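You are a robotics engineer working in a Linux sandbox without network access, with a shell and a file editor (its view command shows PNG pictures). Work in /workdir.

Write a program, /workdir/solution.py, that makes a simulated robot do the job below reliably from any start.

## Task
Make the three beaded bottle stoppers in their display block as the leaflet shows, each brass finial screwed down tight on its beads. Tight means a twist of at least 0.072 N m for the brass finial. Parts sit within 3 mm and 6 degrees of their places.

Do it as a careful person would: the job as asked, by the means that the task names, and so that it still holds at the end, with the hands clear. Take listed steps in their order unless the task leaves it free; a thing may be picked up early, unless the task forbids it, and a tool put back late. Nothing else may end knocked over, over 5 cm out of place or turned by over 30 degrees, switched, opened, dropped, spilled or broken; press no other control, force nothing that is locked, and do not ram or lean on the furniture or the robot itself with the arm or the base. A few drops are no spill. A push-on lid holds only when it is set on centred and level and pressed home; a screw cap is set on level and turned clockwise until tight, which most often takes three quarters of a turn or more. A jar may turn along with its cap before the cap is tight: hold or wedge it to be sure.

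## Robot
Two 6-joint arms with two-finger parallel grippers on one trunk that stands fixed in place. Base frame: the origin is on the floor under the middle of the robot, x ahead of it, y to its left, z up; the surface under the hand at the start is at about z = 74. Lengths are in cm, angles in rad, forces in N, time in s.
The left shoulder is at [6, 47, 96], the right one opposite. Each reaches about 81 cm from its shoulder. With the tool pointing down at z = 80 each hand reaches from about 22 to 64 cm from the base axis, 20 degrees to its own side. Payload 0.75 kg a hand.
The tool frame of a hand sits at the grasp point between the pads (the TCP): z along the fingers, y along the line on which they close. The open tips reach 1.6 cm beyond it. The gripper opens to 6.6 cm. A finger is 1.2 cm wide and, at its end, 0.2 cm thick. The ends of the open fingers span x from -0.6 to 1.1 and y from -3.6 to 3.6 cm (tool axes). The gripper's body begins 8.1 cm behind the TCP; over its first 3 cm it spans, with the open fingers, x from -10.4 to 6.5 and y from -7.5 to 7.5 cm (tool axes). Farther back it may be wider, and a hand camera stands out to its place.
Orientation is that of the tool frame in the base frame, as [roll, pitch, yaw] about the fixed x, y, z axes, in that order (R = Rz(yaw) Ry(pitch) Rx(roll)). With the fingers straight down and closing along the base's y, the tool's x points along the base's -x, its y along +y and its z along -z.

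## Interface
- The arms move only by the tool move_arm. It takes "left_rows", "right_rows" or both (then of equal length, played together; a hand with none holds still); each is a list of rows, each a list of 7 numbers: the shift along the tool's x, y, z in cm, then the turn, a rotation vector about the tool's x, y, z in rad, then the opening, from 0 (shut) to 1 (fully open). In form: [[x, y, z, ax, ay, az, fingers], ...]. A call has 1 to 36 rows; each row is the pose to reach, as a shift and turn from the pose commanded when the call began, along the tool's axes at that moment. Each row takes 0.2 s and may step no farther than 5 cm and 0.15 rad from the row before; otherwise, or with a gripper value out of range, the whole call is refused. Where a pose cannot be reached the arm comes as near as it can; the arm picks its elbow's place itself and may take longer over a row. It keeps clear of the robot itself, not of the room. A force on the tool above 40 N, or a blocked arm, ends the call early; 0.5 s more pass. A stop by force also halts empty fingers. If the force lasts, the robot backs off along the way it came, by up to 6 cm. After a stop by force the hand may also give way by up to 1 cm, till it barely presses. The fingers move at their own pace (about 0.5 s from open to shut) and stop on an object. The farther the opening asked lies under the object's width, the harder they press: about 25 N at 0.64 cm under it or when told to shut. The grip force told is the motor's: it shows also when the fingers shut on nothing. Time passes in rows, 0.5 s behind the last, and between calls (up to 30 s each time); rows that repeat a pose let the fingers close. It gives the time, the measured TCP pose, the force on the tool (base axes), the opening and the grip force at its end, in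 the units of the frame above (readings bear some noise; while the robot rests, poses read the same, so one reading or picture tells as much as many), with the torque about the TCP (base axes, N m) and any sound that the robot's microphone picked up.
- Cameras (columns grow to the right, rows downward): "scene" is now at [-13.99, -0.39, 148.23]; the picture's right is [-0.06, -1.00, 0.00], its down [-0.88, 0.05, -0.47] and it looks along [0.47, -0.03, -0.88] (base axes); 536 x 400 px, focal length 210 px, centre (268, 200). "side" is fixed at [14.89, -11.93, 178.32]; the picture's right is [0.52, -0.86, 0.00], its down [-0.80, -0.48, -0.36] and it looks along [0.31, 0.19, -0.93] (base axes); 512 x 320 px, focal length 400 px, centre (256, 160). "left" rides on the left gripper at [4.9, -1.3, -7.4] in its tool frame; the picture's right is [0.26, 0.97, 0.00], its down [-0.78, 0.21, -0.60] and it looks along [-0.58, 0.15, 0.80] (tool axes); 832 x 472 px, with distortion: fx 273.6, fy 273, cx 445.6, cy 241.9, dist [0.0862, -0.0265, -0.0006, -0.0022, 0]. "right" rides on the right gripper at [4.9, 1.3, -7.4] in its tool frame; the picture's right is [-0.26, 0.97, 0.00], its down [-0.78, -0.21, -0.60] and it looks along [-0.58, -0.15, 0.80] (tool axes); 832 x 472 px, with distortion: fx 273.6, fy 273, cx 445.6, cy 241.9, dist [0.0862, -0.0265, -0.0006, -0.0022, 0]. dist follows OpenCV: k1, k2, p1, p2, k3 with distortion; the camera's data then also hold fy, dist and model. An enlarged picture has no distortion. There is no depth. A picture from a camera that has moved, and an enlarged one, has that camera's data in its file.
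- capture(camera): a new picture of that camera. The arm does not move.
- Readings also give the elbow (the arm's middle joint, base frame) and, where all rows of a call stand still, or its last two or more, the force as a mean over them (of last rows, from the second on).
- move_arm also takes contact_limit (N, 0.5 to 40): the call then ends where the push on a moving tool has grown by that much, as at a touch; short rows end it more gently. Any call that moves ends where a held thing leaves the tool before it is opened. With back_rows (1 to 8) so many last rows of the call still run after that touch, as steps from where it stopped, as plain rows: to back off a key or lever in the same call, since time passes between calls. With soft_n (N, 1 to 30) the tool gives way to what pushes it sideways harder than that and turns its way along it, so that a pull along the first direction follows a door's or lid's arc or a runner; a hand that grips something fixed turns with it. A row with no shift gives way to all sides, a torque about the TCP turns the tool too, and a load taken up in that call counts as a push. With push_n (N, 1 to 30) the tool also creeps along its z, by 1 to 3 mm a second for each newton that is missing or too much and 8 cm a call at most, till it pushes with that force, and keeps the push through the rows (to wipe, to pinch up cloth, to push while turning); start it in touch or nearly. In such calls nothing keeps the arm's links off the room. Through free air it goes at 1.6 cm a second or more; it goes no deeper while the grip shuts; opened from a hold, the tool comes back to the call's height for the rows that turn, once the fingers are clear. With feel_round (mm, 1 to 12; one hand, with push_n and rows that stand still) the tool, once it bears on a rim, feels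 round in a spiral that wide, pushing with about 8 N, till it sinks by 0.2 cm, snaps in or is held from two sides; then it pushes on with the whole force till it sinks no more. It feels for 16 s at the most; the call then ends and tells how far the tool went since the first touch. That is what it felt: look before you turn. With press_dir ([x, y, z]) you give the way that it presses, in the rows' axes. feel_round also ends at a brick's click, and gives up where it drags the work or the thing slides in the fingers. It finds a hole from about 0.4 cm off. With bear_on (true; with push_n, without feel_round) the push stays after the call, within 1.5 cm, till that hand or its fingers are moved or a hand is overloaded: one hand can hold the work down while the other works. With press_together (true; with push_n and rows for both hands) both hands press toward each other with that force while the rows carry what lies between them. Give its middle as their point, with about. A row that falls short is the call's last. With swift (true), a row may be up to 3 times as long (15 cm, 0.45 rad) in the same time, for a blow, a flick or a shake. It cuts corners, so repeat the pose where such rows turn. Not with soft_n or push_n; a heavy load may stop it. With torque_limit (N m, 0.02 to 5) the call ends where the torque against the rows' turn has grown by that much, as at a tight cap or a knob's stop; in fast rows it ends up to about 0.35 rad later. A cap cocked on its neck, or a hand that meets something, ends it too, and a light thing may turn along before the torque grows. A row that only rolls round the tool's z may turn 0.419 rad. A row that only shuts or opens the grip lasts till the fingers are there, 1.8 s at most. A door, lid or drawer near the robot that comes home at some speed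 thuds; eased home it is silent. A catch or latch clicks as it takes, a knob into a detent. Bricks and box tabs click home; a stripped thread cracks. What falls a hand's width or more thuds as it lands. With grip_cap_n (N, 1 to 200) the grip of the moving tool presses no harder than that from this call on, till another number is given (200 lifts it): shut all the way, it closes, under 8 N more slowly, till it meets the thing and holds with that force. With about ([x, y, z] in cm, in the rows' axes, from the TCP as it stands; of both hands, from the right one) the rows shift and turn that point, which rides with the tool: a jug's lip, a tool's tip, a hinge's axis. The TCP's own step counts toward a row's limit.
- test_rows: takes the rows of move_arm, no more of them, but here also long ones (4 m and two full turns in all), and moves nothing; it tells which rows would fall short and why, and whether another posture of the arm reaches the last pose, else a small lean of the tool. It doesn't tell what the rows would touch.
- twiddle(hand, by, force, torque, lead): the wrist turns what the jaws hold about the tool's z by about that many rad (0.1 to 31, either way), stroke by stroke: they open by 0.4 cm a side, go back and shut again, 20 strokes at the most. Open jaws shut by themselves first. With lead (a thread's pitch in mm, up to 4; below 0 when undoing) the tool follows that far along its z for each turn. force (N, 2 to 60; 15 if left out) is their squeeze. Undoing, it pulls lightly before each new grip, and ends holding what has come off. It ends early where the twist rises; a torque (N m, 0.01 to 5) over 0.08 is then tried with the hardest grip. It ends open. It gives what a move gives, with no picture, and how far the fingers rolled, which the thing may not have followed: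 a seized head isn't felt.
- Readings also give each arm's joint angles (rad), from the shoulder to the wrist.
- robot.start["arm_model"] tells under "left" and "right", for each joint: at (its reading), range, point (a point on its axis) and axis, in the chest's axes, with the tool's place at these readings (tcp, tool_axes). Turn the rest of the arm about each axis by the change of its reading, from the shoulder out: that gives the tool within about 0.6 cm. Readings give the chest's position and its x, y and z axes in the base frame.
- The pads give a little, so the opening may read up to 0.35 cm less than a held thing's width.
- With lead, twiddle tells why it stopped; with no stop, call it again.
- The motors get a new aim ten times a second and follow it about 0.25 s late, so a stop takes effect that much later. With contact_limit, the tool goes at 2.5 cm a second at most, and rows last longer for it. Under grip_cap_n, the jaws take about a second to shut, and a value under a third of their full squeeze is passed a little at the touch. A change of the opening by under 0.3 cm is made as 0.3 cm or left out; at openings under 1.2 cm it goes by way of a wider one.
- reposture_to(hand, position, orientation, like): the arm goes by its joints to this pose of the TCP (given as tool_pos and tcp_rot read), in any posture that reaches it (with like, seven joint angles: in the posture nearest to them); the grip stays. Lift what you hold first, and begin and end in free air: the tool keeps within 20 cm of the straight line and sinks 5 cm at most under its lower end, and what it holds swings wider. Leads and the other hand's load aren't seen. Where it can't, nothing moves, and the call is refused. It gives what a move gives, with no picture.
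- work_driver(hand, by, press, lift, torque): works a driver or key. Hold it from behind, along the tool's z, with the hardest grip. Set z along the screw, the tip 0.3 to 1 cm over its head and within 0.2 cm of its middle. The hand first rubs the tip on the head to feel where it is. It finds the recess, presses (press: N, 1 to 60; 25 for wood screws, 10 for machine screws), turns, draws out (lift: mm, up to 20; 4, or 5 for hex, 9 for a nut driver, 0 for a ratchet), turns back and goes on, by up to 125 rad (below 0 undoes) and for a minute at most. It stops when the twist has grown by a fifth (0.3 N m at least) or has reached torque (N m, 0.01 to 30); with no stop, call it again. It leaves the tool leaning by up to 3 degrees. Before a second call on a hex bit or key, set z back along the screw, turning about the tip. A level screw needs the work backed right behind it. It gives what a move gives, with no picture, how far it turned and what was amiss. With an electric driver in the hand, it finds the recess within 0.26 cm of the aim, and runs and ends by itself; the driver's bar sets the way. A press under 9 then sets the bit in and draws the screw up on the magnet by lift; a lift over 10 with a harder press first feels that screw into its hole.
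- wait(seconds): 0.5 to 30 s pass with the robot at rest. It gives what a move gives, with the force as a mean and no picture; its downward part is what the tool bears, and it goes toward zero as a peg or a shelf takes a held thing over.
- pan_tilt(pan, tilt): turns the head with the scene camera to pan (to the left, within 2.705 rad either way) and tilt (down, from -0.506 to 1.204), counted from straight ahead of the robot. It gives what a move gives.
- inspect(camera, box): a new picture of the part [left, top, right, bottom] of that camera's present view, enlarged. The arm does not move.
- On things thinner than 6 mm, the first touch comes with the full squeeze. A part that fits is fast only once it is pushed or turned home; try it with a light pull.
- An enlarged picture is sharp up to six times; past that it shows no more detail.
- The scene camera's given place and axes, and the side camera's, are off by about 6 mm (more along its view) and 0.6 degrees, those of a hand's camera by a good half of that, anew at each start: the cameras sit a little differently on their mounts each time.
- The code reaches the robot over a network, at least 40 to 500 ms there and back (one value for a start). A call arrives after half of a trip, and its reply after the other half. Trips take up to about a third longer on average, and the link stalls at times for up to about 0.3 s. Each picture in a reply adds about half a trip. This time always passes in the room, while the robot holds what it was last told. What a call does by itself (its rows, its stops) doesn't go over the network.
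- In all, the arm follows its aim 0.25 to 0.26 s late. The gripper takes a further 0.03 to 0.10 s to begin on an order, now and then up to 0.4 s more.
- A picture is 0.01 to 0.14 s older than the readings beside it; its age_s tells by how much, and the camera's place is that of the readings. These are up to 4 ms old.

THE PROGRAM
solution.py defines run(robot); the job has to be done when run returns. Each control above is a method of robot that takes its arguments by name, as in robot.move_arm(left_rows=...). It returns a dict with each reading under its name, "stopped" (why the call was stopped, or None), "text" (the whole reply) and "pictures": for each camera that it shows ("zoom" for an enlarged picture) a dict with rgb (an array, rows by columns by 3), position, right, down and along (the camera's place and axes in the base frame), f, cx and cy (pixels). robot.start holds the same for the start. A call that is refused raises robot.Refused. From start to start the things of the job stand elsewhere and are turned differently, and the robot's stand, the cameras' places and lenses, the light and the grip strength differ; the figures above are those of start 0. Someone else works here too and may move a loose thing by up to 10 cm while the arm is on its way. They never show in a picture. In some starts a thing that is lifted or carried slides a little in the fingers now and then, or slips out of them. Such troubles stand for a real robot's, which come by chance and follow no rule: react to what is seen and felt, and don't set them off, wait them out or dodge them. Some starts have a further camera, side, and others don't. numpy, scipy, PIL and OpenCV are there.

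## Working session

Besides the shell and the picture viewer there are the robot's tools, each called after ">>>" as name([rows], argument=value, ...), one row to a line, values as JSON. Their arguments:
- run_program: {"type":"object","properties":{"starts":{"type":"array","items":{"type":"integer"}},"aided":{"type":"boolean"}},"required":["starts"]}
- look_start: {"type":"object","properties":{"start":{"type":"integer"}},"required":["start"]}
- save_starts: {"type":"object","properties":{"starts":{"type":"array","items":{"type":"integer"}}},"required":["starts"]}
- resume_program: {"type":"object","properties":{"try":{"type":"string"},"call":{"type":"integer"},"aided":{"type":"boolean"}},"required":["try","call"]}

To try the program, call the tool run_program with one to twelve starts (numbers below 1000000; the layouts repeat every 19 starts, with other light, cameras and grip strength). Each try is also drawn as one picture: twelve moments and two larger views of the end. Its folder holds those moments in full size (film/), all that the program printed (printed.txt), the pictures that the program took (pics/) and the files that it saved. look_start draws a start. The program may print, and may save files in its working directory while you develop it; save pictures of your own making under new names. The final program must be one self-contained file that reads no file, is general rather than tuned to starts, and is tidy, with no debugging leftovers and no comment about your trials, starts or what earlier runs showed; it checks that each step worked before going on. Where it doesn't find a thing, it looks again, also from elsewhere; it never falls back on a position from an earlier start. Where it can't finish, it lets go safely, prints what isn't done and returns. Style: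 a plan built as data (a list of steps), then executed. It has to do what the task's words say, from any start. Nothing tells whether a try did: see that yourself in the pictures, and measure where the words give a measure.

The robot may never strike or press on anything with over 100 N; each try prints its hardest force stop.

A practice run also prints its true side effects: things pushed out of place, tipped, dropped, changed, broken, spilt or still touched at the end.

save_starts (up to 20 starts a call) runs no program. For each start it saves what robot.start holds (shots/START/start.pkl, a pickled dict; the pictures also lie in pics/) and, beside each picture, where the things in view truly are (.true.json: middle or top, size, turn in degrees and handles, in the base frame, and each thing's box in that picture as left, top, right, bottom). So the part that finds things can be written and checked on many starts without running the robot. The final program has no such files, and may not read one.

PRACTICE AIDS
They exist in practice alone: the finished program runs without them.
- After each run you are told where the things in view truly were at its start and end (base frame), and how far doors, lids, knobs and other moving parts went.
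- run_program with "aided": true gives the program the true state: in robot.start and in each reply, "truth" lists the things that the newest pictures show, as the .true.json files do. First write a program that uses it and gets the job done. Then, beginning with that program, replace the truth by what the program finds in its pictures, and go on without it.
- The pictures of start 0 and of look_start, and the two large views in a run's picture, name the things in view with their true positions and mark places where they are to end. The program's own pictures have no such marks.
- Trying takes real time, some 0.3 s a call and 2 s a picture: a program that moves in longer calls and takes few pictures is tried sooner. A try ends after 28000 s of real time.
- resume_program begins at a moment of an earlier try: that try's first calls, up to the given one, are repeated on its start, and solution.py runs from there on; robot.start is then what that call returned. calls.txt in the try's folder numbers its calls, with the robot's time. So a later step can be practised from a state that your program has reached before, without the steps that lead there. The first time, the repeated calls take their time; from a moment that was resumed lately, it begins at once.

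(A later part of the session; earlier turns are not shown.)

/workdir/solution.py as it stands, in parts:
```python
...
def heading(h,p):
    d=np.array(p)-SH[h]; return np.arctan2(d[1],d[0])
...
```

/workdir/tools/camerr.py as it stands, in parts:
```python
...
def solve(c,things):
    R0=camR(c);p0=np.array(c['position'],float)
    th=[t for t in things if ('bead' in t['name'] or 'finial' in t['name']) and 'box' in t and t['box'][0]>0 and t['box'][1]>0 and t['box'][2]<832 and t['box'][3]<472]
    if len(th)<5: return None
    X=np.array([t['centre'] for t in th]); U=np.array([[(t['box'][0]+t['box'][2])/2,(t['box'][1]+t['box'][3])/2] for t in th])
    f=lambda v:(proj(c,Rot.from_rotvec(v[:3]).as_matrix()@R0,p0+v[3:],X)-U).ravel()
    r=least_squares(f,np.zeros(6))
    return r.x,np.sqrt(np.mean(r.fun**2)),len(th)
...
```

```bash
cd /workdir; cat > tools/fit1.py <<'E'
import pickle,sys,numpy as np
from scipy.spatial.transform import Rotation as Rot
np.set_printoptions(precision=2,suppress=True,linewidth=200)
rv=lambda v:Rot.from_rotvec(v).as_matrix()
out,X=pickle.load(open(sys.argv[1],'rb'))
M=out[0]['read']['arm_model']['left']
J=[0,1,3,4,5,6]
def fk(q):
    R=np.eye(3);t=np.array([0,0,96.]);A=[];P=[]
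    for k,j in enumerate(J):
        a=np.array(M['axis'][j]);a/=np.linalg.norm(a);p=np.array(M['point'][j])
        A.append(R@a);P.append(R@p+t)
        Q=rv(a*(q[k]-M['at'][j])); t=t+R@(p-Q@p); R=R@Q
    return R@np.array(M['tcp'])+t,R@np.array(M['tool_axes']).T,np.array(A),np.array(P)
rows=[];ys=[];ws=[]
def design(o,mode):
    q=np.array(o['read']['left_joint angles'])[J]
    p,R,A,P=fk(q)
    c=o['p0']
    Jc=np.r_[A.T,np.cross(A,c-P).T]
    com=[(P[1]+P[2])/2,(P[2]+P[4])/2,P[4]+8*R[:,2]]; ms=[0.8,0.9,1.0]; first=[1,2,5]
    tau=np.array([sum(m*A[k]@np.cross(cm-P[k],[0,0,-1]) for cm,m,f in zip(com,ms,first) if k<=f) for k in range(6)])/50
    Jt=np.r_[A.T,np.cross(A,p-P).T]
    pc,Rc=o['cmd']['left']; pm=np.array(o['read']['left_tool_pos']); Rm=Rot.from_euler('xyz',o['read']['left_tcp_rot']).as_matrix()
    dq=np.linalg.solve(Jt,np.r_[Rot.from_matrix(Rc@Rm.T).as_rotvec(),pc-pm])
    cols=[Jc/57.3]
    cols.append(np.block([[R/57.3,np.zeros((3,3))],[np.zeros((3,3)),R*.3]]))
    if 'g' in mode: cols.append(Jc[:,1:5]*tau[1:5]/57.3*np.array([1,1,5,5]))
    if 'b' in mode: cols.append(Jc*np.tanh(dq/0.002)/57.3)
    if 's' in mode: cols.append(Jc[:,3:5]*np.tanh(tau[3:5]/0.01)/57.3)
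    if 'k' in mode: cols.append(Jc*(q-[.9,.2,1.5,0,1.2,.8])/57.3)
    return np.hstack(cols),p-pm
W=np.r_[[57.3/.1]*3,[1/.06]*3]
for mode in ['','g','gb','gs','gk','gbsk']:
    D=[];Y=[]
    oo=[o for o in out if o['n']>=22]
    for o in oo:
        d,e=design(o,mode); D.append(d*W[:,None]); Y.append(W*np.r_[Rot.from_matrix(o['R']@o['R0'].T).as_rotvec(),o['p']-o['p0']])
    D=np.vstack(D);Y=np.hstack(Y)
    x=np.linalg.solve(D.T@D+np.eye(D.shape[1])/1.5**2,D.T@Y)
    r=((D@x-Y).reshape(-1,6)/W); r[:,:3]*=57.3
    print(mode,x,'\n   rms',np.sqrt((r**2).mean(0)))
    if mode=='g': print(r)
print([design(o,'')[1] for o in out[:6]])
E
python3 tools/fit1.py pics/ba3.pkl
```

```text
 [ 0.32  0.58 -0.7  -1.96  1.44  0.46  0.32 -0.35 -1.06  0.42  0.89 -1.41] 
   rms [0.1  0.14 0.07 0.07 0.12 0.14]
g [ 0.29  0.97 -0.83 -2.01  1.52  0.46  0.38 -0.44 -1.02  0.46  0.85 -1.52 -0.2   0.11  0.84 -0.15] 
   rms [0.1  0.13 0.07 0.07 0.12 0.13]
[[ 0.06 -0.1  -0.02 -0.03 -0.07 -0.04]
 [ 0.11 -0.02  0.12 -0.04 -0.05 -0.03]
 [-0.11  0.04 -0.    0.05  0.08  0.04]
 [ 0.17  0.08  0.12 -0.22 -0.22  0.17]
 [-0.1  -0.28 -0.05  0.02  0.01 -0.32]
 [-0.08 -0.04 -0.06 -0.09  0.05 -0.03]
 [-0.01  0.09 -0.1  -0.04  0.06  0.21]
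 [-0.01 -0.13  0.02 -0.   -0.02 -0.11]
 [-0.   -0.12 -0.02  0.    0.02 -0.07]
 [-0.   -0.1   0.07 -0.03  0.02 -0.09]
 [-0.    0.12 -0.02  0.05 -0.05  0.1 ]
 [-0.03 -0.4  -0.06  0.02  0.03 -0.29]
 [-0.09  0.07  0.04  0.07  0.16  0.05]
 [-0.05  0.17 -0.13  0.01  0.12  0.15]
 [-0.15  0.01 -0.08 -0.02  0.15 -0.07]
 [ 0.17  0.06  0.06 -0.06 -0.07  0.08]
 [-0.13  0.12  0.04 -0.06  0.17 -0.06]
 [-0.16 -0.01 -0.05  0.03  0.18  0.07]
 [ 0.06 -0.07  0.03 -0.04 -0.15 -0.01]
 [-0.09  0.08  0.    0.03  0.01  0.04]
 [ 0.04  0.06  0.04  0.05 -0.06  0.09]
 [ 0.21 -0.02  0.12 -0.18 -0.29  0.05]]
gb [ 0.27  0.94 -0.82 -1.95  1.51  0.46  0.36 -0.44 -1.    0.5   0.86 -1.51 -0.17  0.07  0.74 -0.27 -0.   -0.03  0.   -0.05 -0.08  0.04] 
   rms [0.1  0.12 0.06 0.07 0.12 0.12]
gs [ 0.28  0.97 -0.84 -2.02  1.52  0.45  0.38 -0.44 -1.01  0.47  0.84 -1.51 -0.2   0.11  0.62 -0.16  0.06  0.  ] 
   rms [0.11 0.13 0.07 0.07 0.12 0.13]
gk [ 0.27  0.74 -0.59 -1.96  1.41  0.48  0.35 -0.46 -1.    0.38  0.87 -1.59 -0.04 -0.11  0.19  0.37  0.29 -0.1   0.13 -0.35  0.33  0.16] 
   rms [0.1  0.14 0.07 0.07 0.11 0.13]
gbsk [ 0.24  0.99 -0.77 -1.92  1.38  0.48  0.34 -0.45 -0.97  0.45  0.87 -1.56 -0.21  0.04  0.58  0.16 -0.01 -0.04 -0.01 -0.07 -0.11  0.03  0.08  0.09  0.34  0.22  0.22  0.25  0.52  0.16] 
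   rms [0.1  0.12 0.06 0.07 0.11 0.12]
[array([ 0.04,  0.05, -0.01]), array([-0.01, -0.04,  0.04]), array([-0.04, -0.01,  0.01]), array([-0.  ,  0.03, -0.01]), array([-0.03, -0.  , -0.02]), array([ 0.  , -0.01, -0.01])]
```

```bash
cd /workdir; cat > /tmp/a.py <<'E'
import sys; sys.argv=['','pics/ba3.pkl']
exec(open('tools/fit1.py').read().split('rows=[]')[0])
prev=None
for o in out:
    q=np.array(o['read']['left_joint angles'])[J]
    p,R,A,P=fk(q)
    Jt=np.r_[A.T,np.cross(A,p-P).T]
    pc,Rc=o['cmd']['left']; pm=np.array(o['read']['left_tool_pos']); Rm=Rot.from_euler('xyz',o['read']['left_tcp_rot']).as_matrix()
    dq=np.linalg.solve(Jt,np.r_[Rot.from_matrix(Rc@Rm.T).as_rotvec(),pc-pm])
    if prev is not None: print(np.round(dq*1000).astype(int), q-prev)
    prev=q
print(fk(np.zeros(6))); 
print(M)
import cv2
X=X[(X[:,0]>55)&(X[:,2]>76)&(abs(X[:,1])<25)]
A=np.c_[X[:,1],X[:,2],np.ones(len(X))]; c=np.linalg.lstsq(A,X[:,0],rcond=None)[0]
for i in range(5):
    k=abs(A@c-X[:,0])<2/(i+1); c=np.linalg.lstsq(A[k],X[k,0],rcond=None)[0]
print(c,k.sum(),X[k].min(0),X[k].max(0), c@[0,74,1])
E
python3 /tmp/a.py
```

```text
[ -1 -12  -4  -6   7   0] [-0.12 -0.18  0.09 -0.33  0.18  0.66]
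[ 1  4 -8  2 -2 -1] [ 0.15  0.46 -0.82  0.37  0.36 -0.7 ]
[-4 -6  4  4  6 -1] [-0.14 -0.81  1.17  0.03 -0.13  0.18]
[  0   6 -11   2   0   1] [ 0.46  0.61 -0.8  -0.22  0.26  0.92]
[-3 -3  7 -1 -4 -4] [-0.55 -0.72  0.77  0.04 -0.2  -0.48]
[ 3  5 -7  3 -3 -2] [ 0.18  0.72 -0.6   0.04 -0.01  0.22]
[  4 -10  -2   2   8   4] [ 0.06 -0.22  0.06  0.13  0.24  0.24]
[ -3   9 -10   2  -5  -5] [-0.04  0.19 -0.2   0.02 -0.07 -0.75]
[ 0 -2 12 -2 -6  1] [-0.05  0.    0.05 -0.07 -0.42 -0.31]
[  0  10 -16  -2   7   3] [-0.01  0.19 -0.45  0.12  0.65 -0.11]
[  2 -15   7   6   1   0] [ 0.11 -0.29  0.5   0.08  0.    0.31]
[ 1  5 -5  2 -9  0] [ 0.04  0.25 -0.17 -0.1  -0.23  0.48]
[-2  2 -4  6  0 -1] [-0.12  0.2  -0.63  0.09  0.54 -0.38]
[ -5 -12   7  -6  -2   1] [-0.25 -0.73  1.29 -0.25 -0.75  0.53]
[  1  11 -16   2   9   2] [ 0.26  0.07 -0.29  0.02  0.26  0.2 ]
[ -2  10 -13   3  -3  -5] [-0.09  0.26 -0.21  0.05 -0.07 -0.29]
[ -2 -10   4   1   0  -5] [-0.15 -0.36  0.39  0.09 -0.35 -0.97]
[-2 10  5 -6  7  3] [-0.01  0.11  0.26 -0.75 -0.22  1.44]
[ -1   8 -14   2   4  -2] [ 0.34  0.62 -1.35  0.33  0.84 -0.2 ]
[ -3 -25  12   5  -3  -1] [-0.03 -0.19  0.35  0.43 -0.03  0.02]
[ -2 -13   4  10  -4  -7] [-0.08 -0.42  0.61 -0.08 -0.57 -1.09]
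[-2  4 -8  6 -1 -2] [ 0.13  0.39 -0.5  -0.04  0.09  0.11]
[ -1 -11   4  -7   8   6] [-0.51 -0.35  0.72  0.26  0.12  0.37]
[-3  3 -5  2 -1 -5] [ 0.43  0.11 -0.49 -0.13  0.27  0.15]
[-4 -8  5  0  0 -2] [-0.21 -0.33  0.68  0.   -0.38 -0.74]
(array([ 11.95,  47.  , 175.97]), array([[ 1.,  0., -0.],
       [-0.,  1., -0.],
       [ 0.,  0.,  1.]]), array([[ 0.,  0., -1.],
       [ 0.,  1.,  0.],
       [ 0.,  1.,  0.],
       [ 0.,  0., -1.],
       [ 0.,  1.,  0.],
       [ 0.,  0., -1.]]), array([[  6.  ,  47.  ,  91.2 ],
       [  6.  ,  47.  ,  96.  ],
       [ 11.95,  47.  , 126.  ],
       [ 11.95,  46.99, 146.  ],
       [ 11.95,  47.  , 156.  ],
       [ 11.95,  47.  , 166.47]]))
{'at': [0.88174, 0.16598, 0.0, 1.2439, -0.00052, 1.74934, 0.8779], 'range': [[-3.05433, 3.05433], [-1.81514, 1.22173], [0.0, 0.0], [0.03491, 3.10669], [-3.05433, 3.05433], [-1.8326, 2.19911], [-3.05433, 3.05433]], 'point': [[6.0, 47.0, -4.8], [6.0, 47.0, 0.0], [6.0, 47.0, 0.0], [12.88, 38.64, 28.6], [25.43, 23.4, 31.81], [31.71, 15.78, 33.41], [31.6, 15.93, 22.94]], 'axis': [[0.0, 0.0, -1.0], [0.7719, 0.6358, 0.0], [0.0, 0.0, 0.0], [0.7719, 0.6358, 0.0], [-0.6275, 0.7619, -0.1603], [0.7718, 0.6358, 0.0005], [0.0108, -0.0138, 0.9998]], 'slides': [False, False, False, False, False, False, False], 'tcp': [31.5, 16.06, 13.44], 'tool_axes': [[-0.9999, 0.003, 0.01], [0.0032, 0.9999, 0.0138], [-0.01, 0.0138, -0.9999]]}
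[ 0.02  0.58 21.8 ] 158 [ 66.35 -24.9   77.02] [ 79.46   9.25 100.24] 64.42504338880586
```

```bash
cd /workdir/dev; cat > p1_kin.py <<'E'
"""Assemble three beaded bottle stoppers in their display block.

Lengths are in cm, angles in rad and forces in N, all in the robot's base frame.
"""
import itertools
from dataclasses import dataclass, field

import cv2
import numpy as np
from scipy.optimize import least_squares
from scipy.spatial.transform import Rotation

HANDS = ("left", "right")
OTHER = {"left": "right", "right": "left"}
EX, EY, UP = np.eye(3)
DEG = np.pi / 180
FULL_OPEN = 6.6


# ------------------------------------------------------------------ geometry

def unit(v):
    return np.asarray(v, float) / np.linalg.norm(v, axis=-1, keepdims=True)


def norm(v):
    return np.linalg.norm(v, axis=-1)


def spin(vector):
    """Rotation matrix of a rotation vector."""
    return cv2.Rodrigues(np.asarray(vector, float))[0]


def spin_of(matrix):
    """Rotation vector of a rotation matrix."""
    return Rotation.from_matrix(matrix).as_rotvec()


def swing(a, b):
    """Shortest rotation that takes direction a to direction b."""
    axis = np.cross(unit(a), unit(b))
    return spin(axis * np.arctan2(norm(axis), unit(a) @ unit(b)) / max(norm(axis), 1e-12))


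def wrap(angle, period=2 * np.pi):
    return (angle + period / 2) % period - period / 2


def level(heading):
    return np.array([np.cos(heading), np.sin(heading), 0.0])


def heading_of(v):
    return np.arctan2(v[1], v[0])


def aim(heading, lean):
    """Tool axes with level jaws, the fingers leaning from straight down toward a heading."""
    return spin(UP * heading) @ spin(-EY * lean) @ np.diag([-1.0, 1.0, -1.0])


@dataclass
class Pose:
    p: np.ndarray
    R: np.ndarray

    def __matmul__(self, other):
        return Pose(self.p + self.R @ other.p, self.R @ other.R)

    def inverse(self):
        return Pose(-self.R.T @ self.p, self.R.T)

    def place(self, points):
        return np.asarray(points, float) @ self.R.T + self.p

    def local(self, points):
        return (np.asarray(points, float) - self.p) @ self.R

    def shifted(self, by):
        return Pose(self.p + by, self.R)

    def turned(self, rotation, about):
        return Pose(about + rotation @ (self.p - about), rotation @ self.R)

    def toward(self, other, share):
        turn = spin_of(self.R.T @ other.R)
        return Pose(self.p + share * (other.p - self.p), self.R @ spin(turn * share))

    def gap_to(self, other):
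        """Turn and shift, in base axes, that lead to the other pose."""
        return np.r_[spin_of(other.R @ self.R.T), other.p - self.p]


# ---------------------------------------------------------------- kinematics

class Kinematics:
    """One six-joint arm, with a model of how far it truly lies from its readings."""

    JOINTS = [0, 1, 3, 4, 5, 6]
    # Spread of the error terms: joint zeros, sag of four joints, camera turn and shift.
    ERROR_SPREAD = np.r_[[1.5 * DEG] * 3, [3 * DEG] * 3, [0.5 * DEG] * 4, [0.4 * DEG] * 3, [0.3] * 3]

    def __init__(self, model, chest):
        self.rest = np.array(model["at"])[self.JOINTS]
        self.limits = np.array(model["range"])[self.JOINTS]
        self.axes = unit(np.array(model["axis"])[self.JOINTS]) @ chest.R.T
        self.points = chest.place(np.array(model["point"])[self.JOINTS])
        self.tool = chest @ Pose(np.array(model["tcp"]), spin(spin_of(np.array(model["tool_axes"]).T)))
        self.errors = np.zeros(len(self.ERROR_SPREAD))
        tool, axes, points = self.chain(np.zeros(6))
        self.shoulder = points[1]
        self.signs = np.sign(axes.sum(axis=1))
        upper = points[2] - points[1]
        self.upper, self.upper_bend = norm(upper), np.arctan2(upper[0], upper[2])
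        self.fore, self.hand = norm(points[4] - points[2]), norm(tool.p - points[4])

    def chain(self, q):
        """Tool pose, joint axes and joint points at the given angles."""
        R, t, axes, points = np.eye(3), np.zeros(3), [], []
        for axis, point, angle in zip(self.axes, self.points, q - self.rest):
            axes.append(R @ axis)
            points.append(R @ point + t)
            turn = spin(axis * angle)
            t, R = t + R @ (point - turn @ point), R @ turn
        return Pose(t, R) @ self.tool, np.array(axes), np.array(points)

    def jacobian(self, q):
        tool, axes, points = self.chain(q)
        return np.r_[axes.T, np.cross(axes, tool.p - points).T]

    def solve(self, pose, spare=0.0):
        """Joint angles with the elbow up and the wrist bent down, or None out of reach."""
        wrist = pose.p - self.hand * pose.R[:, 2] - self.shoulder
        span = norm(wrist)
        if not 12 < span < self.upper + self.fore - max(spare, 0.02):
            return None
        slope = np.arctan2(norm(wrist[:2]), wrist[2])
        rise = np.arccos((self.upper ** 2 + span ** 2 - self.fore ** 2) / (2 * self.upper * span))
        drop = np.arccos((self.fore ** 2 + span ** 2 - self.upper ** 2) / (2 * self.fore * span))
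        yaw, pitch = heading_of(wrist), slope - rise - self.upper_bend
        rest = (spin(UP * yaw) @ spin(EY * (slope + drop))).T @ pose.R
        q = self.signs * np.array([
            yaw, pitch, slope + drop - pitch, np.arctan2(rest[1, 2], rest[0, 2]),
            np.arccos(np.clip(rest[2, 2], -1, 1)), np.arctan2(rest[2, 1], -rest[2, 0])])
        inside = np.all(q > self.limits[:, 0] + 0.05) and np.all(q < self.limits[:, 1] - 0.05)
        return q if inside else None

    def distortion(self, q, errors=None):
        """The rigid motion that takes the read hand to the true hand."""
        errors = self.errors if errors is None else errors
        tool, axes, points = self.chain(q)
        masses = [(points[1] + points[2]) / 2, (points[2] + points[4]) / 2, tool.p - 12 * tool.R[:, 2]]
        carried = {1: masses, 2: masses[1:], 3: masses[2:], 4: masses[2:]}
        bent = q + errors[:6]
        for k, (joint, scale) in enumerate([(1, 70), (2, 40), (3, 8), (4, 8)]):
            lever = sum(carried[joint]) - len(carried[joint]) * points[joint]
            bent[joint] += errors[6 + k] * (axes[joint] @ np.array([-lever[1], lever[0], 0])) / scale
        return self.chain(bent)[0] @ tool.inverse()

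    def true_camera(self, q, told, errors=None):
        errors = self.errors if errors is None else errors
        return self.distortion(q, errors) @ told @ Pose(errors[13:16], spin(errors[10:13]))

    def reading_for(self, pose):
        """The pose that the arm has to read for its hand to be truly at this one."""
        read = pose
        for _ in range(3):
            q = self.solve(read)
            if q is None:
                q = self.solve(read.shifted(3 * unit(self.shoulder - read.p)))
            if q is None:
                return None
            read = self.distortion(q).inverse() @ pose
        return read


# ------------------------------------------------------------------- cameras

class View:
    """A picture with the camera that took it."""

    def __init__(self, picture, camera, joints=None):
        self.camera, self.joints = camera, joints
        self.rgb = np.ascontiguousarray(picture["rgb"], np.uint8)
        axes = np.array([picture["right"], picture["down"], picture["along"]], float).T
        self.told = self.pose = Pose(np.array(picture["position"], float), spin(spin_of(axes)))
        self.focal = np.array([picture["f"], picture.get("fy", picture["f"])], float)
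        self.centre = np.array([picture["cx"], picture["cy"]], float) - 0.5
        self.lens = np.array(picture.get("dist", np.zeros(5)), float)
        self.size = np.array(self.rgb.shape[1::-1])

    def project(self, points):
        local = self.pose.local(points)
        flat = local[..., :2] / np.maximum(local[..., 2:], 1e-3)
        if self.lens.any():
            k1, k2, p1, p2, _ = self.lens
            x, y = flat[..., 0], flat[..., 1]
            r2 = np.minimum(x * x + y * y, 3.2)
            gain = 1 + k1 * r2 + k2 * r2 * r2
            flat = np.stack([x * gain + 2 * p1 * x * y + p2 * (r2 + 2 * x * x),
                             y * gain + 2 * p2 * x * y + p1 * (r2 + 2 * y * y)], -1)
        return flat * self.focal + self.centre

    def flat(self, pixels):
        """Pixels as points on the plane one unit ahead of the camera."""
        flat = (np.asarray(pixels, float).reshape(-1, 2) - self.centre) / self.focal
        if self.lens.any():
            flat = cv2.undistortPointsIter(flat[:, None], np.eye(3), self.lens, None, None, (3, 30, 1e-9))[:, 0]
        return flat

    def rays(self, pixels):
        flat = self.flat(pixels)
        return unit(np.c_[flat, np.ones(len(flat))] @ self.pose.R.T)

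    def on_level(self, pixels, height):
        rays = self.rays(pixels)
        return self.pose.p + rays * ((height - self.pose.p[2]) / np.minimum(rays[:, 2:], -1e-3))

    def shows(self, points, margin=0):
        pixels = self.project(points)
        ahead = self.pose.local(points)[..., 2] > 1
        return ahead & np.all((pixels >= margin) & (pixels < self.size - 1 - margin), axis=-1)

    def scale_at(self, point):
        """Pixels per cm at that point."""
        return self.focal[0] / self.pose.local(point)[2]


def meet(origins, rays):
    """The point nearest to all the rays."""
    across = np.eye(3) - rays[:, :, None] * rays[:, None, :]
    return np.linalg.solve(across.sum(0) + 1e-9 * np.eye(3), np.einsum("nij,nj->i", across, origins))

E
cat > p2_calib.py <<'E'

# --------------------------------------------------------------- calibration

def feature_tracks(views):
    """Image features that turn up in three or more views: lists of (view index, flat point)."""
    sift = cv2.SIFT_create(1500, contrastThreshold=0.02, enable_precise_upscale=True)
    features = []
    for view in views:
        grey = cv2.cvtColor(view.rgb, cv2.COLOR_RGB2GRAY)
        grey = cv2.convertScaleAbs(grey, alpha=min(2.5, 220 / max(np.percentile(grey, 97), 1)))
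        keys, marks = sift.detectAndCompute(grey, None)
        features.append((view.flat([k.pt for k in keys]), marks) if len(keys) > 10 else None)
    parent = {}

    def root(node):
        while parent.setdefault(node, node) != node:
            node = parent[node]
        return node

    matcher = cv2.BFMatcher()
    for i, j in itertools.combinations([k for k, f in enumerate(features) if f], 2):
        pairs = np.array([(a.queryIdx, a.trainIdx) for a, b in matcher.knnMatch(features[i][1], features[j][1], k=2)
                          if a.distance < 0.72 * b.distance], int).reshape(-1, 2)
        if views[i].camera == views[j].camera:
            pairs = pairs[norm(features[i][0][pairs[:, 0]] - features[j][0][pairs[:, 1]]) > 0.015]
        if len(pairs) < 14:
            continue
        _, fits = cv2.findEssentialMat(features[i][0][pairs[:, 0]], features[j][0][pairs[:, 1]],
                                       np.eye(3), cv2.RANSAC, 0.999, 0.003)
        if fits is not None and fits.sum() >= 12:
            for a, b in pairs[fits.ravel() > 0]:
                parent[root((i, a))] = root((j, b))
    groups = {}
    for node in list(parent):
        groups.setdefault(root(node), []).append(node)
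    return [[(i, features[i][0][k]) for i, k in group] for group in groups.values()
            if len(group) >= 3 and len({i for i, _ in group}) == len(group)]


def calibrate(views, kinematics):
    """Bundle adjustment of the arms' error terms. Gives the features' places and the views' support."""
    points, seen = [], []
    for track in feature_tracks(views):
        origins = np.array([views[i].pose.p for i, _ in track])
        rays = unit([views[i].pose.R @ np.r_[flat, 1] for i, flat in track])
        point = meet(origins, rays)
        ranges = np.sum((point - origins) * rays, axis=1)
        if 10 < ranges.min() and ranges.max() < 150 and np.sum(unit(point - origins) * rays, axis=1).min() > 0.98:
            seen += [(i, len(points), *flat) for i, flat in track]
            points.append(point)
    if len(points) < 30:
        return np.zeros((0, 3)), np.zeros(len(views))
    points, seen = np.array(points), np.array(seen)
    cam, idx, flat = seen[:, 0].astype(int), seen[:, 1].astype(int), seen[:, 2:]
    count, terms = len(views), len(Kinematics.ERROR_SPREAD)
    first = {hand: k * terms for k, hand in enumerate(HANDS)}
    play = [np.r_[[0.06 * DEG] * 3, [0.04] * 3] if v.joints is not None else np.r_[[0.6 * DEG] * 3, [0.8] * 3]
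            for v in views]
    spread = np.concatenate([Kinematics.ERROR_SPREAD] * 2 + play)
    state = np.r_[kinematics["left"].errors, kinematics["right"].errors, np.zeros(6 * count)]
    pixel = 0.3 / views[0].focal[0]
    for tolerance in [60, 30, 15, 10, 6, 4, 3, 2, 2, 2, 2, 2]:
        chain = np.zeros((6 * count, len(state)))
        chain[:, 2 * terms:] = np.eye(6 * count)
        for i, view in enumerate(views):
            pose = view.told
            if view.joints is not None:
                arm, at = kinematics[view.camera], first[view.camera]
                errors = state[at:at + terms]
                pose = arm.true_camera(view.joints, view.told, errors)
                chain[6 * i:6 * i + 6, at:at + terms] = np.transpose(
                    [pose.gap_to(arm.true_camera(view.joints, view.told, errors + nudge)) / 1e-3
                     for nudge in 1e-3 * np.eye(terms)])
            slack = state[2 * terms + 6 * i:][:6]
            view.pose = Pose(pose.p + slack[3:], spin(slack[:3]) @ pose.R)
        axes = np.array([v.pose.R for v in views])[cam]
        offset = points[idx] - np.array([v.pose.p for v in views])[cam]
        local = np.einsum("ni,nij->nj", offset, axes)
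        depth = np.maximum(local[:, 2:], 2.0)
        miss = (local[:, :2] / depth - flat) / pixel
        weight = 1 / np.sqrt(1 + (norm(miss) / tolerance) ** 2)
        by_point = axes.transpose(0, 2, 1)[:, :2] - (local[:, :2] / depth)[:, :, None] * axes[:, None, :, 2]
        by_point *= (weight / depth[:, 0] / pixel)[:, None, None]
        by_camera = np.concatenate([np.cross(by_point, offset[:, None, :]), -by_point], axis=2)
        pull = miss * weight[:, None]
        point_block = np.tile(0.01 * np.eye(3), (len(points), 1, 1))
        point_pull, camera_pull = np.zeros((len(points), 3)), np.zeros((count, 6))
        camera_block, cross = np.zeros((count, 6, count, 6)), np.zeros((count, 6, len(points), 3))
        np.add.at(point_block, idx, np.einsum("nki,nkj->nij", by_point, by_point))
        np.add.at(point_pull, idx, np.einsum("nki,nk->ni", by_point, pull))
        np.add.at(camera_pull, cam, np.einsum("nki,nk->ni", by_camera, pull))
        for i in range(count):
            camera_block[i, :, i] = np.einsum("nki,nkj->ij", by_camera[cam == i], by_camera[cam == i])
        cross[cam, :, idx] = np.einsum("nki,nkj->nij", by_camera, by_point)
        point_inverse = np.linalg.inv(point_block)
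        eased = np.einsum("cipj,pjk->cipk", cross, point_inverse).reshape(6 * count, -1)
        cross = cross.reshape(6 * count, -1)
        normal = chain.T @ (camera_block.reshape(6 * count, -1) - eased @ cross.T) @ chain + np.diag(spread ** -2)
        step = -np.linalg.solve(normal, chain.T @ (camera_pull.ravel() - eased @ point_pull.ravel())
                                + state / spread ** 2)
        points -= np.einsum("pij,pj->pi", point_inverse, point_pull + (cross.T @ chain @ step).reshape(-1, 3))
        state += step
    for hand in HANDS:
        kinematics[hand].errors = state[first[hand]:first[hand] + terms].copy()
    good = norm(miss) < 3
    sure = np.bincount(idx, good, len(points)) >= 3
    DEBUG.update(state=state, cov=np.linalg.inv(normal), miss=miss, terms=terms)  #DEV
    return points[sure], np.bincount(cam, good, count)
DEBUG = {}  #DEV
E
cat > d_rig.py <<'E'

import pickle, time, os
np.set_printoptions(precision=2,suppress=True,linewidth=200)
class Rig:
    def __init__(s,robot):
        s.robot=robot; s.read={k:v for k,v in robot.start.items() if k!='pictures'}; s.log=[]
        chest=Pose(np.array([0,0,96.]),np.eye(3))
        s.kin={h:Kinematics(robot.start['arm_model'][h],chest) for h in HANDS}
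        s.cmd={h:s.told(h) for h in HANDS}
        s.grip={h:(s.read[h+'_opening']/6.6 if s.read[h+'_finger_force']<3 else 0) for h in HANDS}
    def told(s,h):
        return Pose(np.array(s.read[h+'_tool_pos'],float),Rotation.from_euler('xyz',s.read[h+'_tcp_rot']).as_matrix())
    def q(s,h): return np.array(s.read[h+'_joint angles'])[Kinematics.JOINTS]
    def pose(s,h): return s.kin[h].distortion(s.q(h))@s.told(h)
    def call(s,name,**k):
        o=getattr(s.robot,name)(**k)
        s.read.update({a:b for a,b in o.items() if a!='pictures'})
        return o
    def play(s,P,**k):
        N=max(len(v) for v in P.values())
        P={h:v+[v[-1]]*(N-len(v)) for h,v in P.items()}
        for i in range(0,N,36):
            a={}
            for h in P:
                c=s.cmd[h]
                a[h+'_rows']=[[*map(float,c.local(x.p)),*map(float,spin_of(c.R.T@x.R)),float(np.clip(s.grip[h],0,1))] for x in P[h][i:i+36]]
            o=s.call('move_arm',**a,**k)
            for h in P: s.cmd[h]=P[h][i:i+36][-1]
            if o['stopped']:
                print('STOP',o['stopped'])
                for h in P: s.cmd[h]=s.told(h)
                break
        return o
    def line(s,a,b,step=3.,turn=.12):
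        g=a.gap_to(b); n=max(1,int(np.ceil(norm(g[3:])/step)),int(np.ceil(norm(g[:3])/turn)))
        return [a.toward(b,(i+1)/n) for i in range(n)]
    def go(s,goals,step=3.,turn=.12,hold=1,**k):
        P={}
        for h,x in goals.items():
            r=s.kin[h].reading_for(x)
            assert r is not None,(h,x)
            P[h]=s.line(s.cmd[h],r,step,turn)+[r]*hold
        return s.play(P,**k)
    def jaws(s,h,w,n=3,**k):
        s.grip[h]=w/6.6
        return s.play({h:[s.cmd[h]]*n},**k)
    def settle(s,h,x,tol=.05,n=5,v=False):
        r=s.kin[h].reading_for(x)
        for i in range(n):
            g=s.told(h).gap_to(r)
            if v: print('   settle',np.degrees(g[:3]),g[3:])
            if norm(g[3:])<tol and norm(g[:3])<.3*DEG: break
            c=s.cmd[h]; c=Pose(c.p+g[3:],spin(g[:3])@c.R)
            s.play({h:[c,c]})
    def snap(s,cam,box=None,tag=None):
        o=s.call('capture',camera=cam) if box is None else s.call('inspect',camera=cam,box=[int(b) for b in box])
        pic=o['pictures'][cam if box is None else 'zoom']
        v=View(pic,cam,s.q(cam) if cam in HANDS else None)
        if cam in HANDS: v.pose=s.kin[cam].true_camera(v.joints,v.told)
        s.log.append(dict(tag=tag,cam=cam,pic=pic,read=dict(s.read),cmd={h:(c.p,c.R) for h,c in s.cmd.items()}))
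        return v
    def save(s):
        pickle.dump(s.log,open('log.pkl','wb'))
    def true(s,name,near=None):
        T=[t for t in s.read['truth'] if name in t['name']]
        if near is not None: T.sort(key=lambda t:norm(np.array(t['centre'])-near))
        return T[0] if T else None
E
cat > e2.py <<'E'
POSES=[(32,18,98,-20,0),(40,10,94,-50,30),(30,4,92,-10,15),(38,26,96,-75,10),(44,14,99,-30,50),(28,22,90,10,25),
       (42,4,97,-45,20),(34,12,102,25,5),(46,20,92,-60,40),(36,0,95,-20,60),(26,10,96,-55,-10),(44,26,100,-15,25)]
def run(robot):
    b=Rig(robot); views=[]
    try:
        park={'left':Pose(np.array([22,42,104.]),aim(0,0)),'right':Pose(np.array([22,-42,104.]),aim(0,0))}
        b.go(park)
        views.append(b.snap('scene',[150,60,400,240]))
        for h,sg in (('left',1),('right',-1)):
            for x,y,z,a,t in POSES:
                P=Pose(np.array([x,y*sg,z*1.]),aim(a*sg*DEG,t*DEG))
                if b.kin[h].solve(P,1) is None: print('skip',x,y); continue
                b.go({h:P},step=4,turn=.14,hold=2)
                views.append(b.snap(h))
            b.go({h:park[h]})
        views=views[1:]+views[:1]
        t=time.time()
        pts,sup=calibrate(views,b.kin)
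        print(time.time()-t,len(pts),sup)
        for h in HANDS: print(h,np.degrees(b.kin[h].errors[:13]),b.kin[h].errors[13:])
        pickle.dump({h:b.kin[h].errors for h in HANDS},open('cal.pkl','wb'))
    finally:
        b.save()
E
cat p1_kin.py p2_calib.py d_rig.py e2.py > ../solution.py; cat p1_kin.py p2_calib.py d_rig.py > lib.py; python3 - <<'E'
from lib import *
d=pickle.load(open('../shots/3/start.pkl','rb'))
class R: start=d
b=Rig(R)
for h in HANDS:
    print(b.kin[h].solve(b.told(h)),b.q(h),b.kin[h].signs,b.kin[h].upper,b.kin[h].fore,b.kin[h].hand)
    P=Pose(np.array([40,0,90.]),aim(.3,.5)@spin([.2,0,0])); q=b.kin[h].solve(P); print(b.kin[h].chain(q)[0].gap_to(P))
E
```

```text
[ 0.88  0.17  1.24 -0.    1.75  0.88] [0.88 0.17 1.24 0.   1.75 0.88] [-1.  1.  1. -1.  1. -1.] 30.58077827655796 30.00474295827828 19.973066141957922
[ 0.    0.   -0.   -0.    0.   -0.01]
[1.05 0.21 1.28 0.   1.66 1.04] [1.05 0.21 1.28 0.   1.66 1.04] [1. 1. 1. 1. 1. 1.] 30.588899947529978 29.995054592261425 19.97268520645642
[-0.    0.    0.   -0.01  0.    0.  ]
```

>>> run_program(starts=[3,10,4], aided=true)

```text
start 3: the program ran to its end; ended at 77 s after 52 calls; force stops 0; side effects: none; picture: runs/005_start3/film.png
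truly, at the start (base frame, cm): stopper stem middle [52.1, -18.0, 76.5], turned -90.0 degrees; teal cube bead middle [29.6, 3.2, 76.1], turned 7.0 degrees; white round bead middle [40.8, 12.2, 76.1], turned 173.0 degrees; pink barrel bead middle [59.9, 5.6, 76.1], turned -135.0 degrees; stopper stem middle [52.1, -24.2, 76.5], turned -90.0 degrees; purple cube bead middle [56.7, 26.2, 76.1], turned -86.0 degrees; yellow round bead middle [53.7, 38.1, 76.1], turned -136.0 degrees; teal barrel bead middle [38.9, 3.1, 76.1], turned 164.0 degrees; stopper stem middle [52.1, -30.4, 76.5], turned -90.0 degrees; pink cube bead middle [48.7, 40.1, 76.1], turned 111.0 degrees; blue round bead middle [43.5, 6.4, 76.1], turned -137.0 degrees; white barrel bead middle [38.3, -1.0, 76.1], turned -29.0 degrees; brass finial middle [49.4, -34.6, 76.1], turned -102.0 degrees; brass finial middle [38.3, 7.6, 76.1], turned -130.0 degrees; brass finial middle [41.9, -33.2, 76.1], turned 64.0 degrees; beige project board middle [45.5, 1.0, 75.1], turned -90.0 degrees
truly, at the end (base frame, cm): stopper stem middle [52.1, -18.0, 76.5], turned -90.0 degrees; teal cube bead middle [29.6, 3.2, 76.1], turned 7.0 degrees; white round bead middle [40.8, 12.2, 76.1], turned 173.0 degrees; pink barrel bead middle [59.9, 5.6, 76.1], turned -135.0 degrees; stopper stem middle [52.1, -24.2, 76.5], turned -90.0 degrees; purple cube bead middle [56.7, 26.2, 76.1], turned -86.0 degrees; yellow round bead middle [53.7, 38.1, 76.1], turned -136.0 degrees; teal barrel bead middle [38.9, 3.1, 76.1], turned 164.0 degrees; stopper stem middle [52.1, -30.4, 76.5], turned -90.0 degrees; pink cube bead middle [48.7, 40.1, 76.1], turned 111.0 degrees; blue round bead middle [43.5, 6.4, 76.1], turned -137.0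 degrees; white barrel bead middle [38.3, -1.0, 76.1], turned -29.0 degrees; brass finial middle [49.4, -34.6, 76.1], turned -102.0 degrees; brass finial middle [38.3, 7.6, 76.1], turned -130.0 degrees; brass finial middle [41.9, -33.2, 76.1], turned 64.0 degrees
94.69051456451416 378 [ 20.  94.  89.  33.  71.   1. 139.   6.  43.  90.  11.  41.  97. 104.  82.  25.  89.  86. 103.  91. 101.  41.   8. 118. 105.]
left [ 0.24  0.63 -0.2  -1.84  1.37  1.66 -0.   -0.19  0.05  0.03 -0.19 -0.15 -0.21] [ 0.33  0.23 -0.36]
right [ 0.69  0.58 -0.18 -1.1  -0.28  1.04 -0.03 -0.26 -0.09  0.02  0.01  0.05  0.07] [ 0.   -0.1  -0.33]

start 10: the program ran to its end; ended at 98 s after 52 calls; force stops 0; side effects: none; picture: runs/005_start10/film.png
truly, at the start (base frame, cm): stopper stem middle [52.1, -18.0, 76.5], turned -90.0 degrees; teal cube bead middle [58.7, 35.1, 76.1], turned 41.0 degrees; white round bead middle [45.8, 34.6, 76.1], turned -164.0 degrees; pink barrel bead middle [30.1, 37.8, 76.1], turned -56.0 degrees; stopper stem middle [52.1, -24.2, 76.5], turned -90.0 degrees; purple cube bead middle [49.9, 16.9, 76.1], turned -37.0 degrees; yellow round bead middle [41.1, -2.7, 76.1], turned 133.0 degrees; teal barrel bead middle [36.2, 1.3, 76.1], turned -80.0 degrees; stopper stem middle [52.1, -30.4, 76.5], turned -90.0 degrees; pink cube bead middle [54.3, 27.3, 76.1], turned -119.0 degrees; blue round bead middle [40.4, 8.2, 76.1], turned -11.0 degrees; white barrel bead middle [37.8, 29.7, 76.1], turned -178.0 degrees; brass finial middle [43.2, -33.5, 76.1], turned 38.0 degrees; brass finial middle [30.6, -6.5, 76.1], turned -159.0 degrees; brass finial middle [32.1, -13.9, 76.1], turned -19.0 degrees; beige project board middle [45.5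, 1.0, 75.1], turned -90.0 degrees
truly, at the end (base frame, cm): stopper stem middle [52.1, -18.0, 76.5], turned -90.0 degrees; teal cube bead middle [58.7, 35.1, 76.1], turned 41.0 degrees; white round bead middle [45.8, 34.6, 76.1], turned -164.0 degrees; pink barrel bead middle [30.1, 37.8, 76.1], turned -56.0 degrees; stopper stem middle [52.1, -24.2, 76.5], turned -90.0 degrees; purple cube bead middle [49.9, 16.9, 76.1], turned -37.0 degrees; yellow round bead middle [41.1, -2.7, 76.1], turned 133.0 degrees; teal barrel bead middle [36.2, 1.3, 76.1], turned -80.0 degrees; stopper stem middle [52.1, -30.4, 76.5], turned -90.0 degrees; pink cube bead middle [54.3, 27.3, 76.1], turned -119.0 degrees; blue round bead middle [40.4, 8.2, 76.1], turned -11.0 degrees; white barrel bead middle [37.8, 29.7, 76.1], turned -178.0 degrees; brass finial middle [43.2, -33.5, 76.1], turned 38.0 degrees; brass finial middle [30.6, -6.5, 76.1], turned -159.0 degrees; brass finial middle [32.1, -13.9, 76.1], turned -19.0 degrees
85.40810775756836 464 [106.  85. 176.  18. 115.  86. 113.  45.  63. 125.   8.  79. 128. 117. 165.  46. 179.  45. 120.  48.  92. 154.   5. 126.  69.]
left [-0.01 -0.32  0.2   2.05 -1.25 -5.03  0.01  0.06 -0.13 -0.05 -0.16 -0.14  0.  ] [0.06 0.08 0.82]
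right [-0.82 -0.45  0.1   0.65  1.96  0.55  0.03  0.07 -0.22 -0.1  -0.18 -0.21 -0.09] [-0.25 -0.04 -0.3 ]

start 4: the program ran to its end; ended at 77 s after 52 calls; force stops 0; side effects: none; picture: runs/005_start4/film.png
truly, at the start (base frame, cm): stopper stem middle [52.1, -23.0, 76.5], turned -90.0 degrees; teal cube bead middle [40.7, 33.7, 76.1], turned -94.0 degrees; white round bead middle [30.8, 39.3, 74.9], turned 24.0 degrees; pink barrel bead middle [32.9, 12.8, 76.1], turned 70.0 degrees; stopper stem middle [52.1, -29.2, 76.5], turned -90.0 degrees; purple cube bead middle [47.6, 10.6, 76.1], turned 60.0 degrees; yellow round bead middle [43.6, 10.6, 76.1], turned -89.0 degrees; teal barrel bead middle [38.9, 7.8, 76.1], turned -10.0 degrees; stopper stem middle [52.1, -35.4, 76.5], turned -90.0 degrees; pink cube bead middle [44.1, 1.9, 76.1], turned -32.0 degrees; blue round bead middle [44.6, 19.5, 76.1], turned 39.0 degrees; white barrel bead middle [25.7, -3.5, 74.9], turned -150.0 degrees; brass finial middle [32.8, -33.4, 76.1], turned -172.0 degrees; brass finial middle [53.0, -39.1, 76.1], turned 180.0 degrees; brass finial middle [34.8, -8.7, 76.1], turned -100.0 degrees; beige project board middle [45.5, -4.0, 75.1], turned -90.0 degrees
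truly, at the end (base frame, cm): stopper stem middle [52.1, -23.0, 76.5], turned -90.0 degrees; teal cube bead middle [40.7, 33.7, 76.1], turned -94.0 degrees; white round bead middle [30.8, 39.3, 74.9], turned 24.0 degrees; pink barrel bead middle [32.9, 12.8, 76.1], turned 70.0 degrees; stopper stem middle [52.1, -29.2, 76.5], turned -90.0 degrees; purple cube bead middle [47.6, 10.6, 76.1], turned 60.0 degrees; yellow round bead middle [43.6, 10.6, 76.1], turned -89.0 degrees; teal barrel bead middle [38.9, 7.8, 76.1], turned -10.0 degrees; stopper stem middle [52.1, -35.4, 76.5], turned -90.0 degrees; pink cube bead middle [44.1, 1.9, 76.1], turned -32.0 degrees; blue round bead middle [44.6, 19.5, 76.1], turned 39.0 degrees; white barrel bead middle [25.7, -3.5, 74.9], turned -150.0 degrees; brass finial middle [32.8, -33.4, 76.1], turned -172.0 degrees; brass finial middle [53.0, -39.1, 76.1], turned 180.0 degrees; brass finial middle [34.8, -8.7, 76.1], turned -100.0 degrees
44.41526818275452 358 [ 33. 108.  79.  36. 115.   0. 111.   0.  69. 115.   1.  31. 113.  80. 105.  26.  92.  79.  78.  83.  79.  67.  13.  84.  48.]
left [-0.64 -0.59  0.39  0.48  0.22  1.28  0.05 -0.   -0.2  -0.11  0.14  0.   -0.11] [ 0.46 -0.32  0.16]
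right [ 0.1  -0.7   0.38  1.22 -1.58  4.98  0.07 -0.04 -0.24 -0.1  -0.15 -0.03  0.07] [0.12 0.35 0.32]
```

```bash
cd /workdir/dev; cat > t_cal.py <<'E'
import sys,cProfile
from lib import *
def load(run):
    L=pickle.load(open(f'../runs/{run}/log.pkl','rb'))
    am=L[0]['read']['arm_model']
    kin={h:Kinematics(am[h],Pose(np.array([0,0,96.]),np.eye(3))) for h in HANDS}
    V=[View(l['pic'],l['cam'],np.array(l['read'][l['cam']+'_joint angles'])[Kinematics.JOINTS] if l['cam'] in HANDS else None) for l in L]
    return L,V,kin
hue={'teal':88,'purple':133,'yellow':26,'pink':165,'blue':113}
def check(L,V,kin):
  for hand in HANDS:
    out=[]
    for t in L[1]['read']['truth']:
        col=t['name'].split()[0]
        if col not in hue: continue
        X=np.array(t['centre']); O=[];D=[]
        for v in V:
            if v.camera!=hand: continue
            v.pose=kin[hand].true_camera(v.joints,v.told)
            if not v.shows(X,15): continue
            u=v.project(X); s=v.scale_at(X)
            hsv=cv2.cvtColor(v.rgb,cv2.COLOR_RGB2HSV).astype(int)
            m=((abs((hsv[...,0]-hue[col]+90)%180-90)<9)&(hsv[...,1]>85)&(hsv[...,2]>30)).astype(np.uint8)
            for k in cv2.findContours(m,cv2.RETR_EXTERNAL,cv2.CHAIN_APPROX_NONE)[0]:
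                M=cv2.moments(cv2.convexHull(k))
                if not 2.8*s*s<M['m00']<9*s*s: continue
                q=np.array([M['m10'],M['m01']])/M['m00']
                if norm(q-u)<.8*s: O.append(v.pose.p); D.append(v.rays(q)[0])
        if len(O)>=3:
            P=meet(np.array(O),np.array(D)); print(hand,t['name'],X,len(O),P-X)
if __name__=='__main__':
  for run in sys.argv[1:]:
    L,V,kin=load(run); V=V[1:]+V[:1]
    t=time.time(); T=feature_tracks(V); print('tracks',time.time()-t,len(T))
    import lib; lib.feature_tracks=lambda v,T=T:T
    t=time.time(); pts,sup=calibrate(V,kin); print('ba',time.time()-t)
    st=DEBUG['state']; sd=np.sqrt(np.diag(DEBUG['cov']))
    print('sd',np.degrees(sd[:13]),sd[13:16]); sl=st[32:].reshape(-1,6)[:-1]
    print('slack rms',np.degrees(sl[:,:3].std(0)),sl[:,3:].std(0),'miss',np.median(norm(DEBUG['miss']))*.3)
    check(L,V,kin)
E
time python3 t_cal.py 005_start3 005_start10 005_start4
```

```text
tracks 74.45686078071594 521
ba 2.8243813514709473
sd [0.07 0.21 0.34 0.06 0.06 0.4  0.11 0.28 0.14 0.11 0.06 0.24 0.32] [0.05 0.05 0.05]
slack rms [0.02 0.02 0.02] [0.02 0.02 0.01] miss 0.20727446300159277
left teal cube bead [29.6  3.2 76.1] 3 [-0.04  0.15 -0.02]
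left pink barrel bead [59.9  5.6 76.1] 4 [-0.1   0.29 -0.34]
left purple cube bead [56.7 26.2 76.1] 7 [-0.17  0.32 -0.27]
left yellow round bead [53.7 38.1 76.1] 6 [-0.26  0.33 -0.18]
left teal barrel bead [38.9  3.1 76.1] 6 [-0.14  0.21 -0.11]
left pink cube bead [48.7 40.1 76.1] 5 [-0.28  0.32 -0.24]
left blue round bead [43.5  6.4 76.1] 8 [-0.18  0.22 -0.16]
right teal cube bead [29.6  3.2 76.1] 3 [-0.12  0.18 -0.01]
right pink barrel bead [59.9  5.6 76.1] 4 [-0.19  0.29 -0.27]
right purple cube bead [56.7 26.2 76.1] 6 [-0.2   0.46 -0.24]
right teal barrel bead [38.9  3.1 76.1] 5 [-0.2   0.17 -0.07]
right blue round bead [43.5  6.4 76.1] 5 [-0.25  0.16 -0.03]
tracks 61.950976610183716 594
ba 2.4429800510406494
sd [0.06 0.18 0.3  0.05 0.05 0.4  0.1  0.26 0.13 0.1  0.05 0.24 0.32] [0.05 0.05 0.04]
slack rms [0.02 0.02 0.01] [0.02 0.02 0.01] miss 0.2092252653848845
left pink barrel bead [30.1 37.8 76.1] 3 [ 0.16 -0.41  0.2 ]
left purple cube bead [49.9 16.9 76.1] 5 [-0.09 -0.57  0.19]
left yellow round bead [41.1 -2.7 76.1] 8 [-0.26 -0.41  0.19]
left teal barrel bead [36.2  1.3 76.1] 4 [-0.19 -0.39  0.26]
left pink cube bead [54.3 27.3 76.1] 3 [ 0.07 -0.61  0.12]
left blue round bead [40.4  8.2 76.1] 6 [-0.18 -0.43  0.21]
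right yellow round bead [41.1 -2.7 76.1] 8 [-0.22 -0.33  0.17]
right teal barrel bead [36.2  1.3 76.1] 5 [-0.24 -0.33  0.29]
right pink cube bead [54.3 27.3 76.1] 3 [-0.14 -0.89  0.32]
right blue round bead [40.4  8.2 76.1] 6 [-0.17 -0.27  0.14]
tracks 33.67149329185486 458
ba 2.4467732906341553
sd [0.07 0.22 0.39 0.06 0.06 0.4  0.11 0.33 0.15 0.11 0.08 0.24 0.32] [0.06 0.05 0.06]
slack rms [0.02 0.02 0.02] [0.02 0.01 0.01] miss 0.20945047444778345
left teal cube bead [40.7 33.7 76.1] 4 [-0.05  0.3   0.12]
left pink barrel bead [32.9 12.8 76.1] 5 [0.1  0.17 0.32]
left purple cube bead [47.6 10.6 76.1] 8 [0.08 0.32 0.36]
left yellow round bead [43.6 10.6 76.1] 5 [0.12 0.28 0.27]
left teal barrel bead [38.9  7.8 76.1] 5 [0.15 0.21 0.25]
left pink cube bead [44.1  1.9 76.1] 8 [0.13 0.22 0.25]
left blue round bead [44.6 19.5 76.1] 6 [0.03 0.27 0.25]
right teal cube bead [40.7 33.7 76.1] 5 [-0.01  0.11  0.26]
right pink barrel bead [32.9 12.8 76.1] 3 [0.1  0.21 0.02]
right purple cube bead [47.6 10.6 76.1] 5 [0.04 0.17 0.4 ]
right yellow round bead [43.6 10.6 76.1] 5 [0.1  0.29 0.3 ]
right teal barrel bead [38.9  7.8 76.1] 5 [0.16 0.29 0.33]
right pink cube bead [44.1  1.9 76.1] 7 [0.23 0.27 0.29]
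right blue round bead [44.6 19.5 76.1] 5 [0.04 0.28 0.31]
real	3m1.964s
user	3m14.817s
sys	0m2.073s
```

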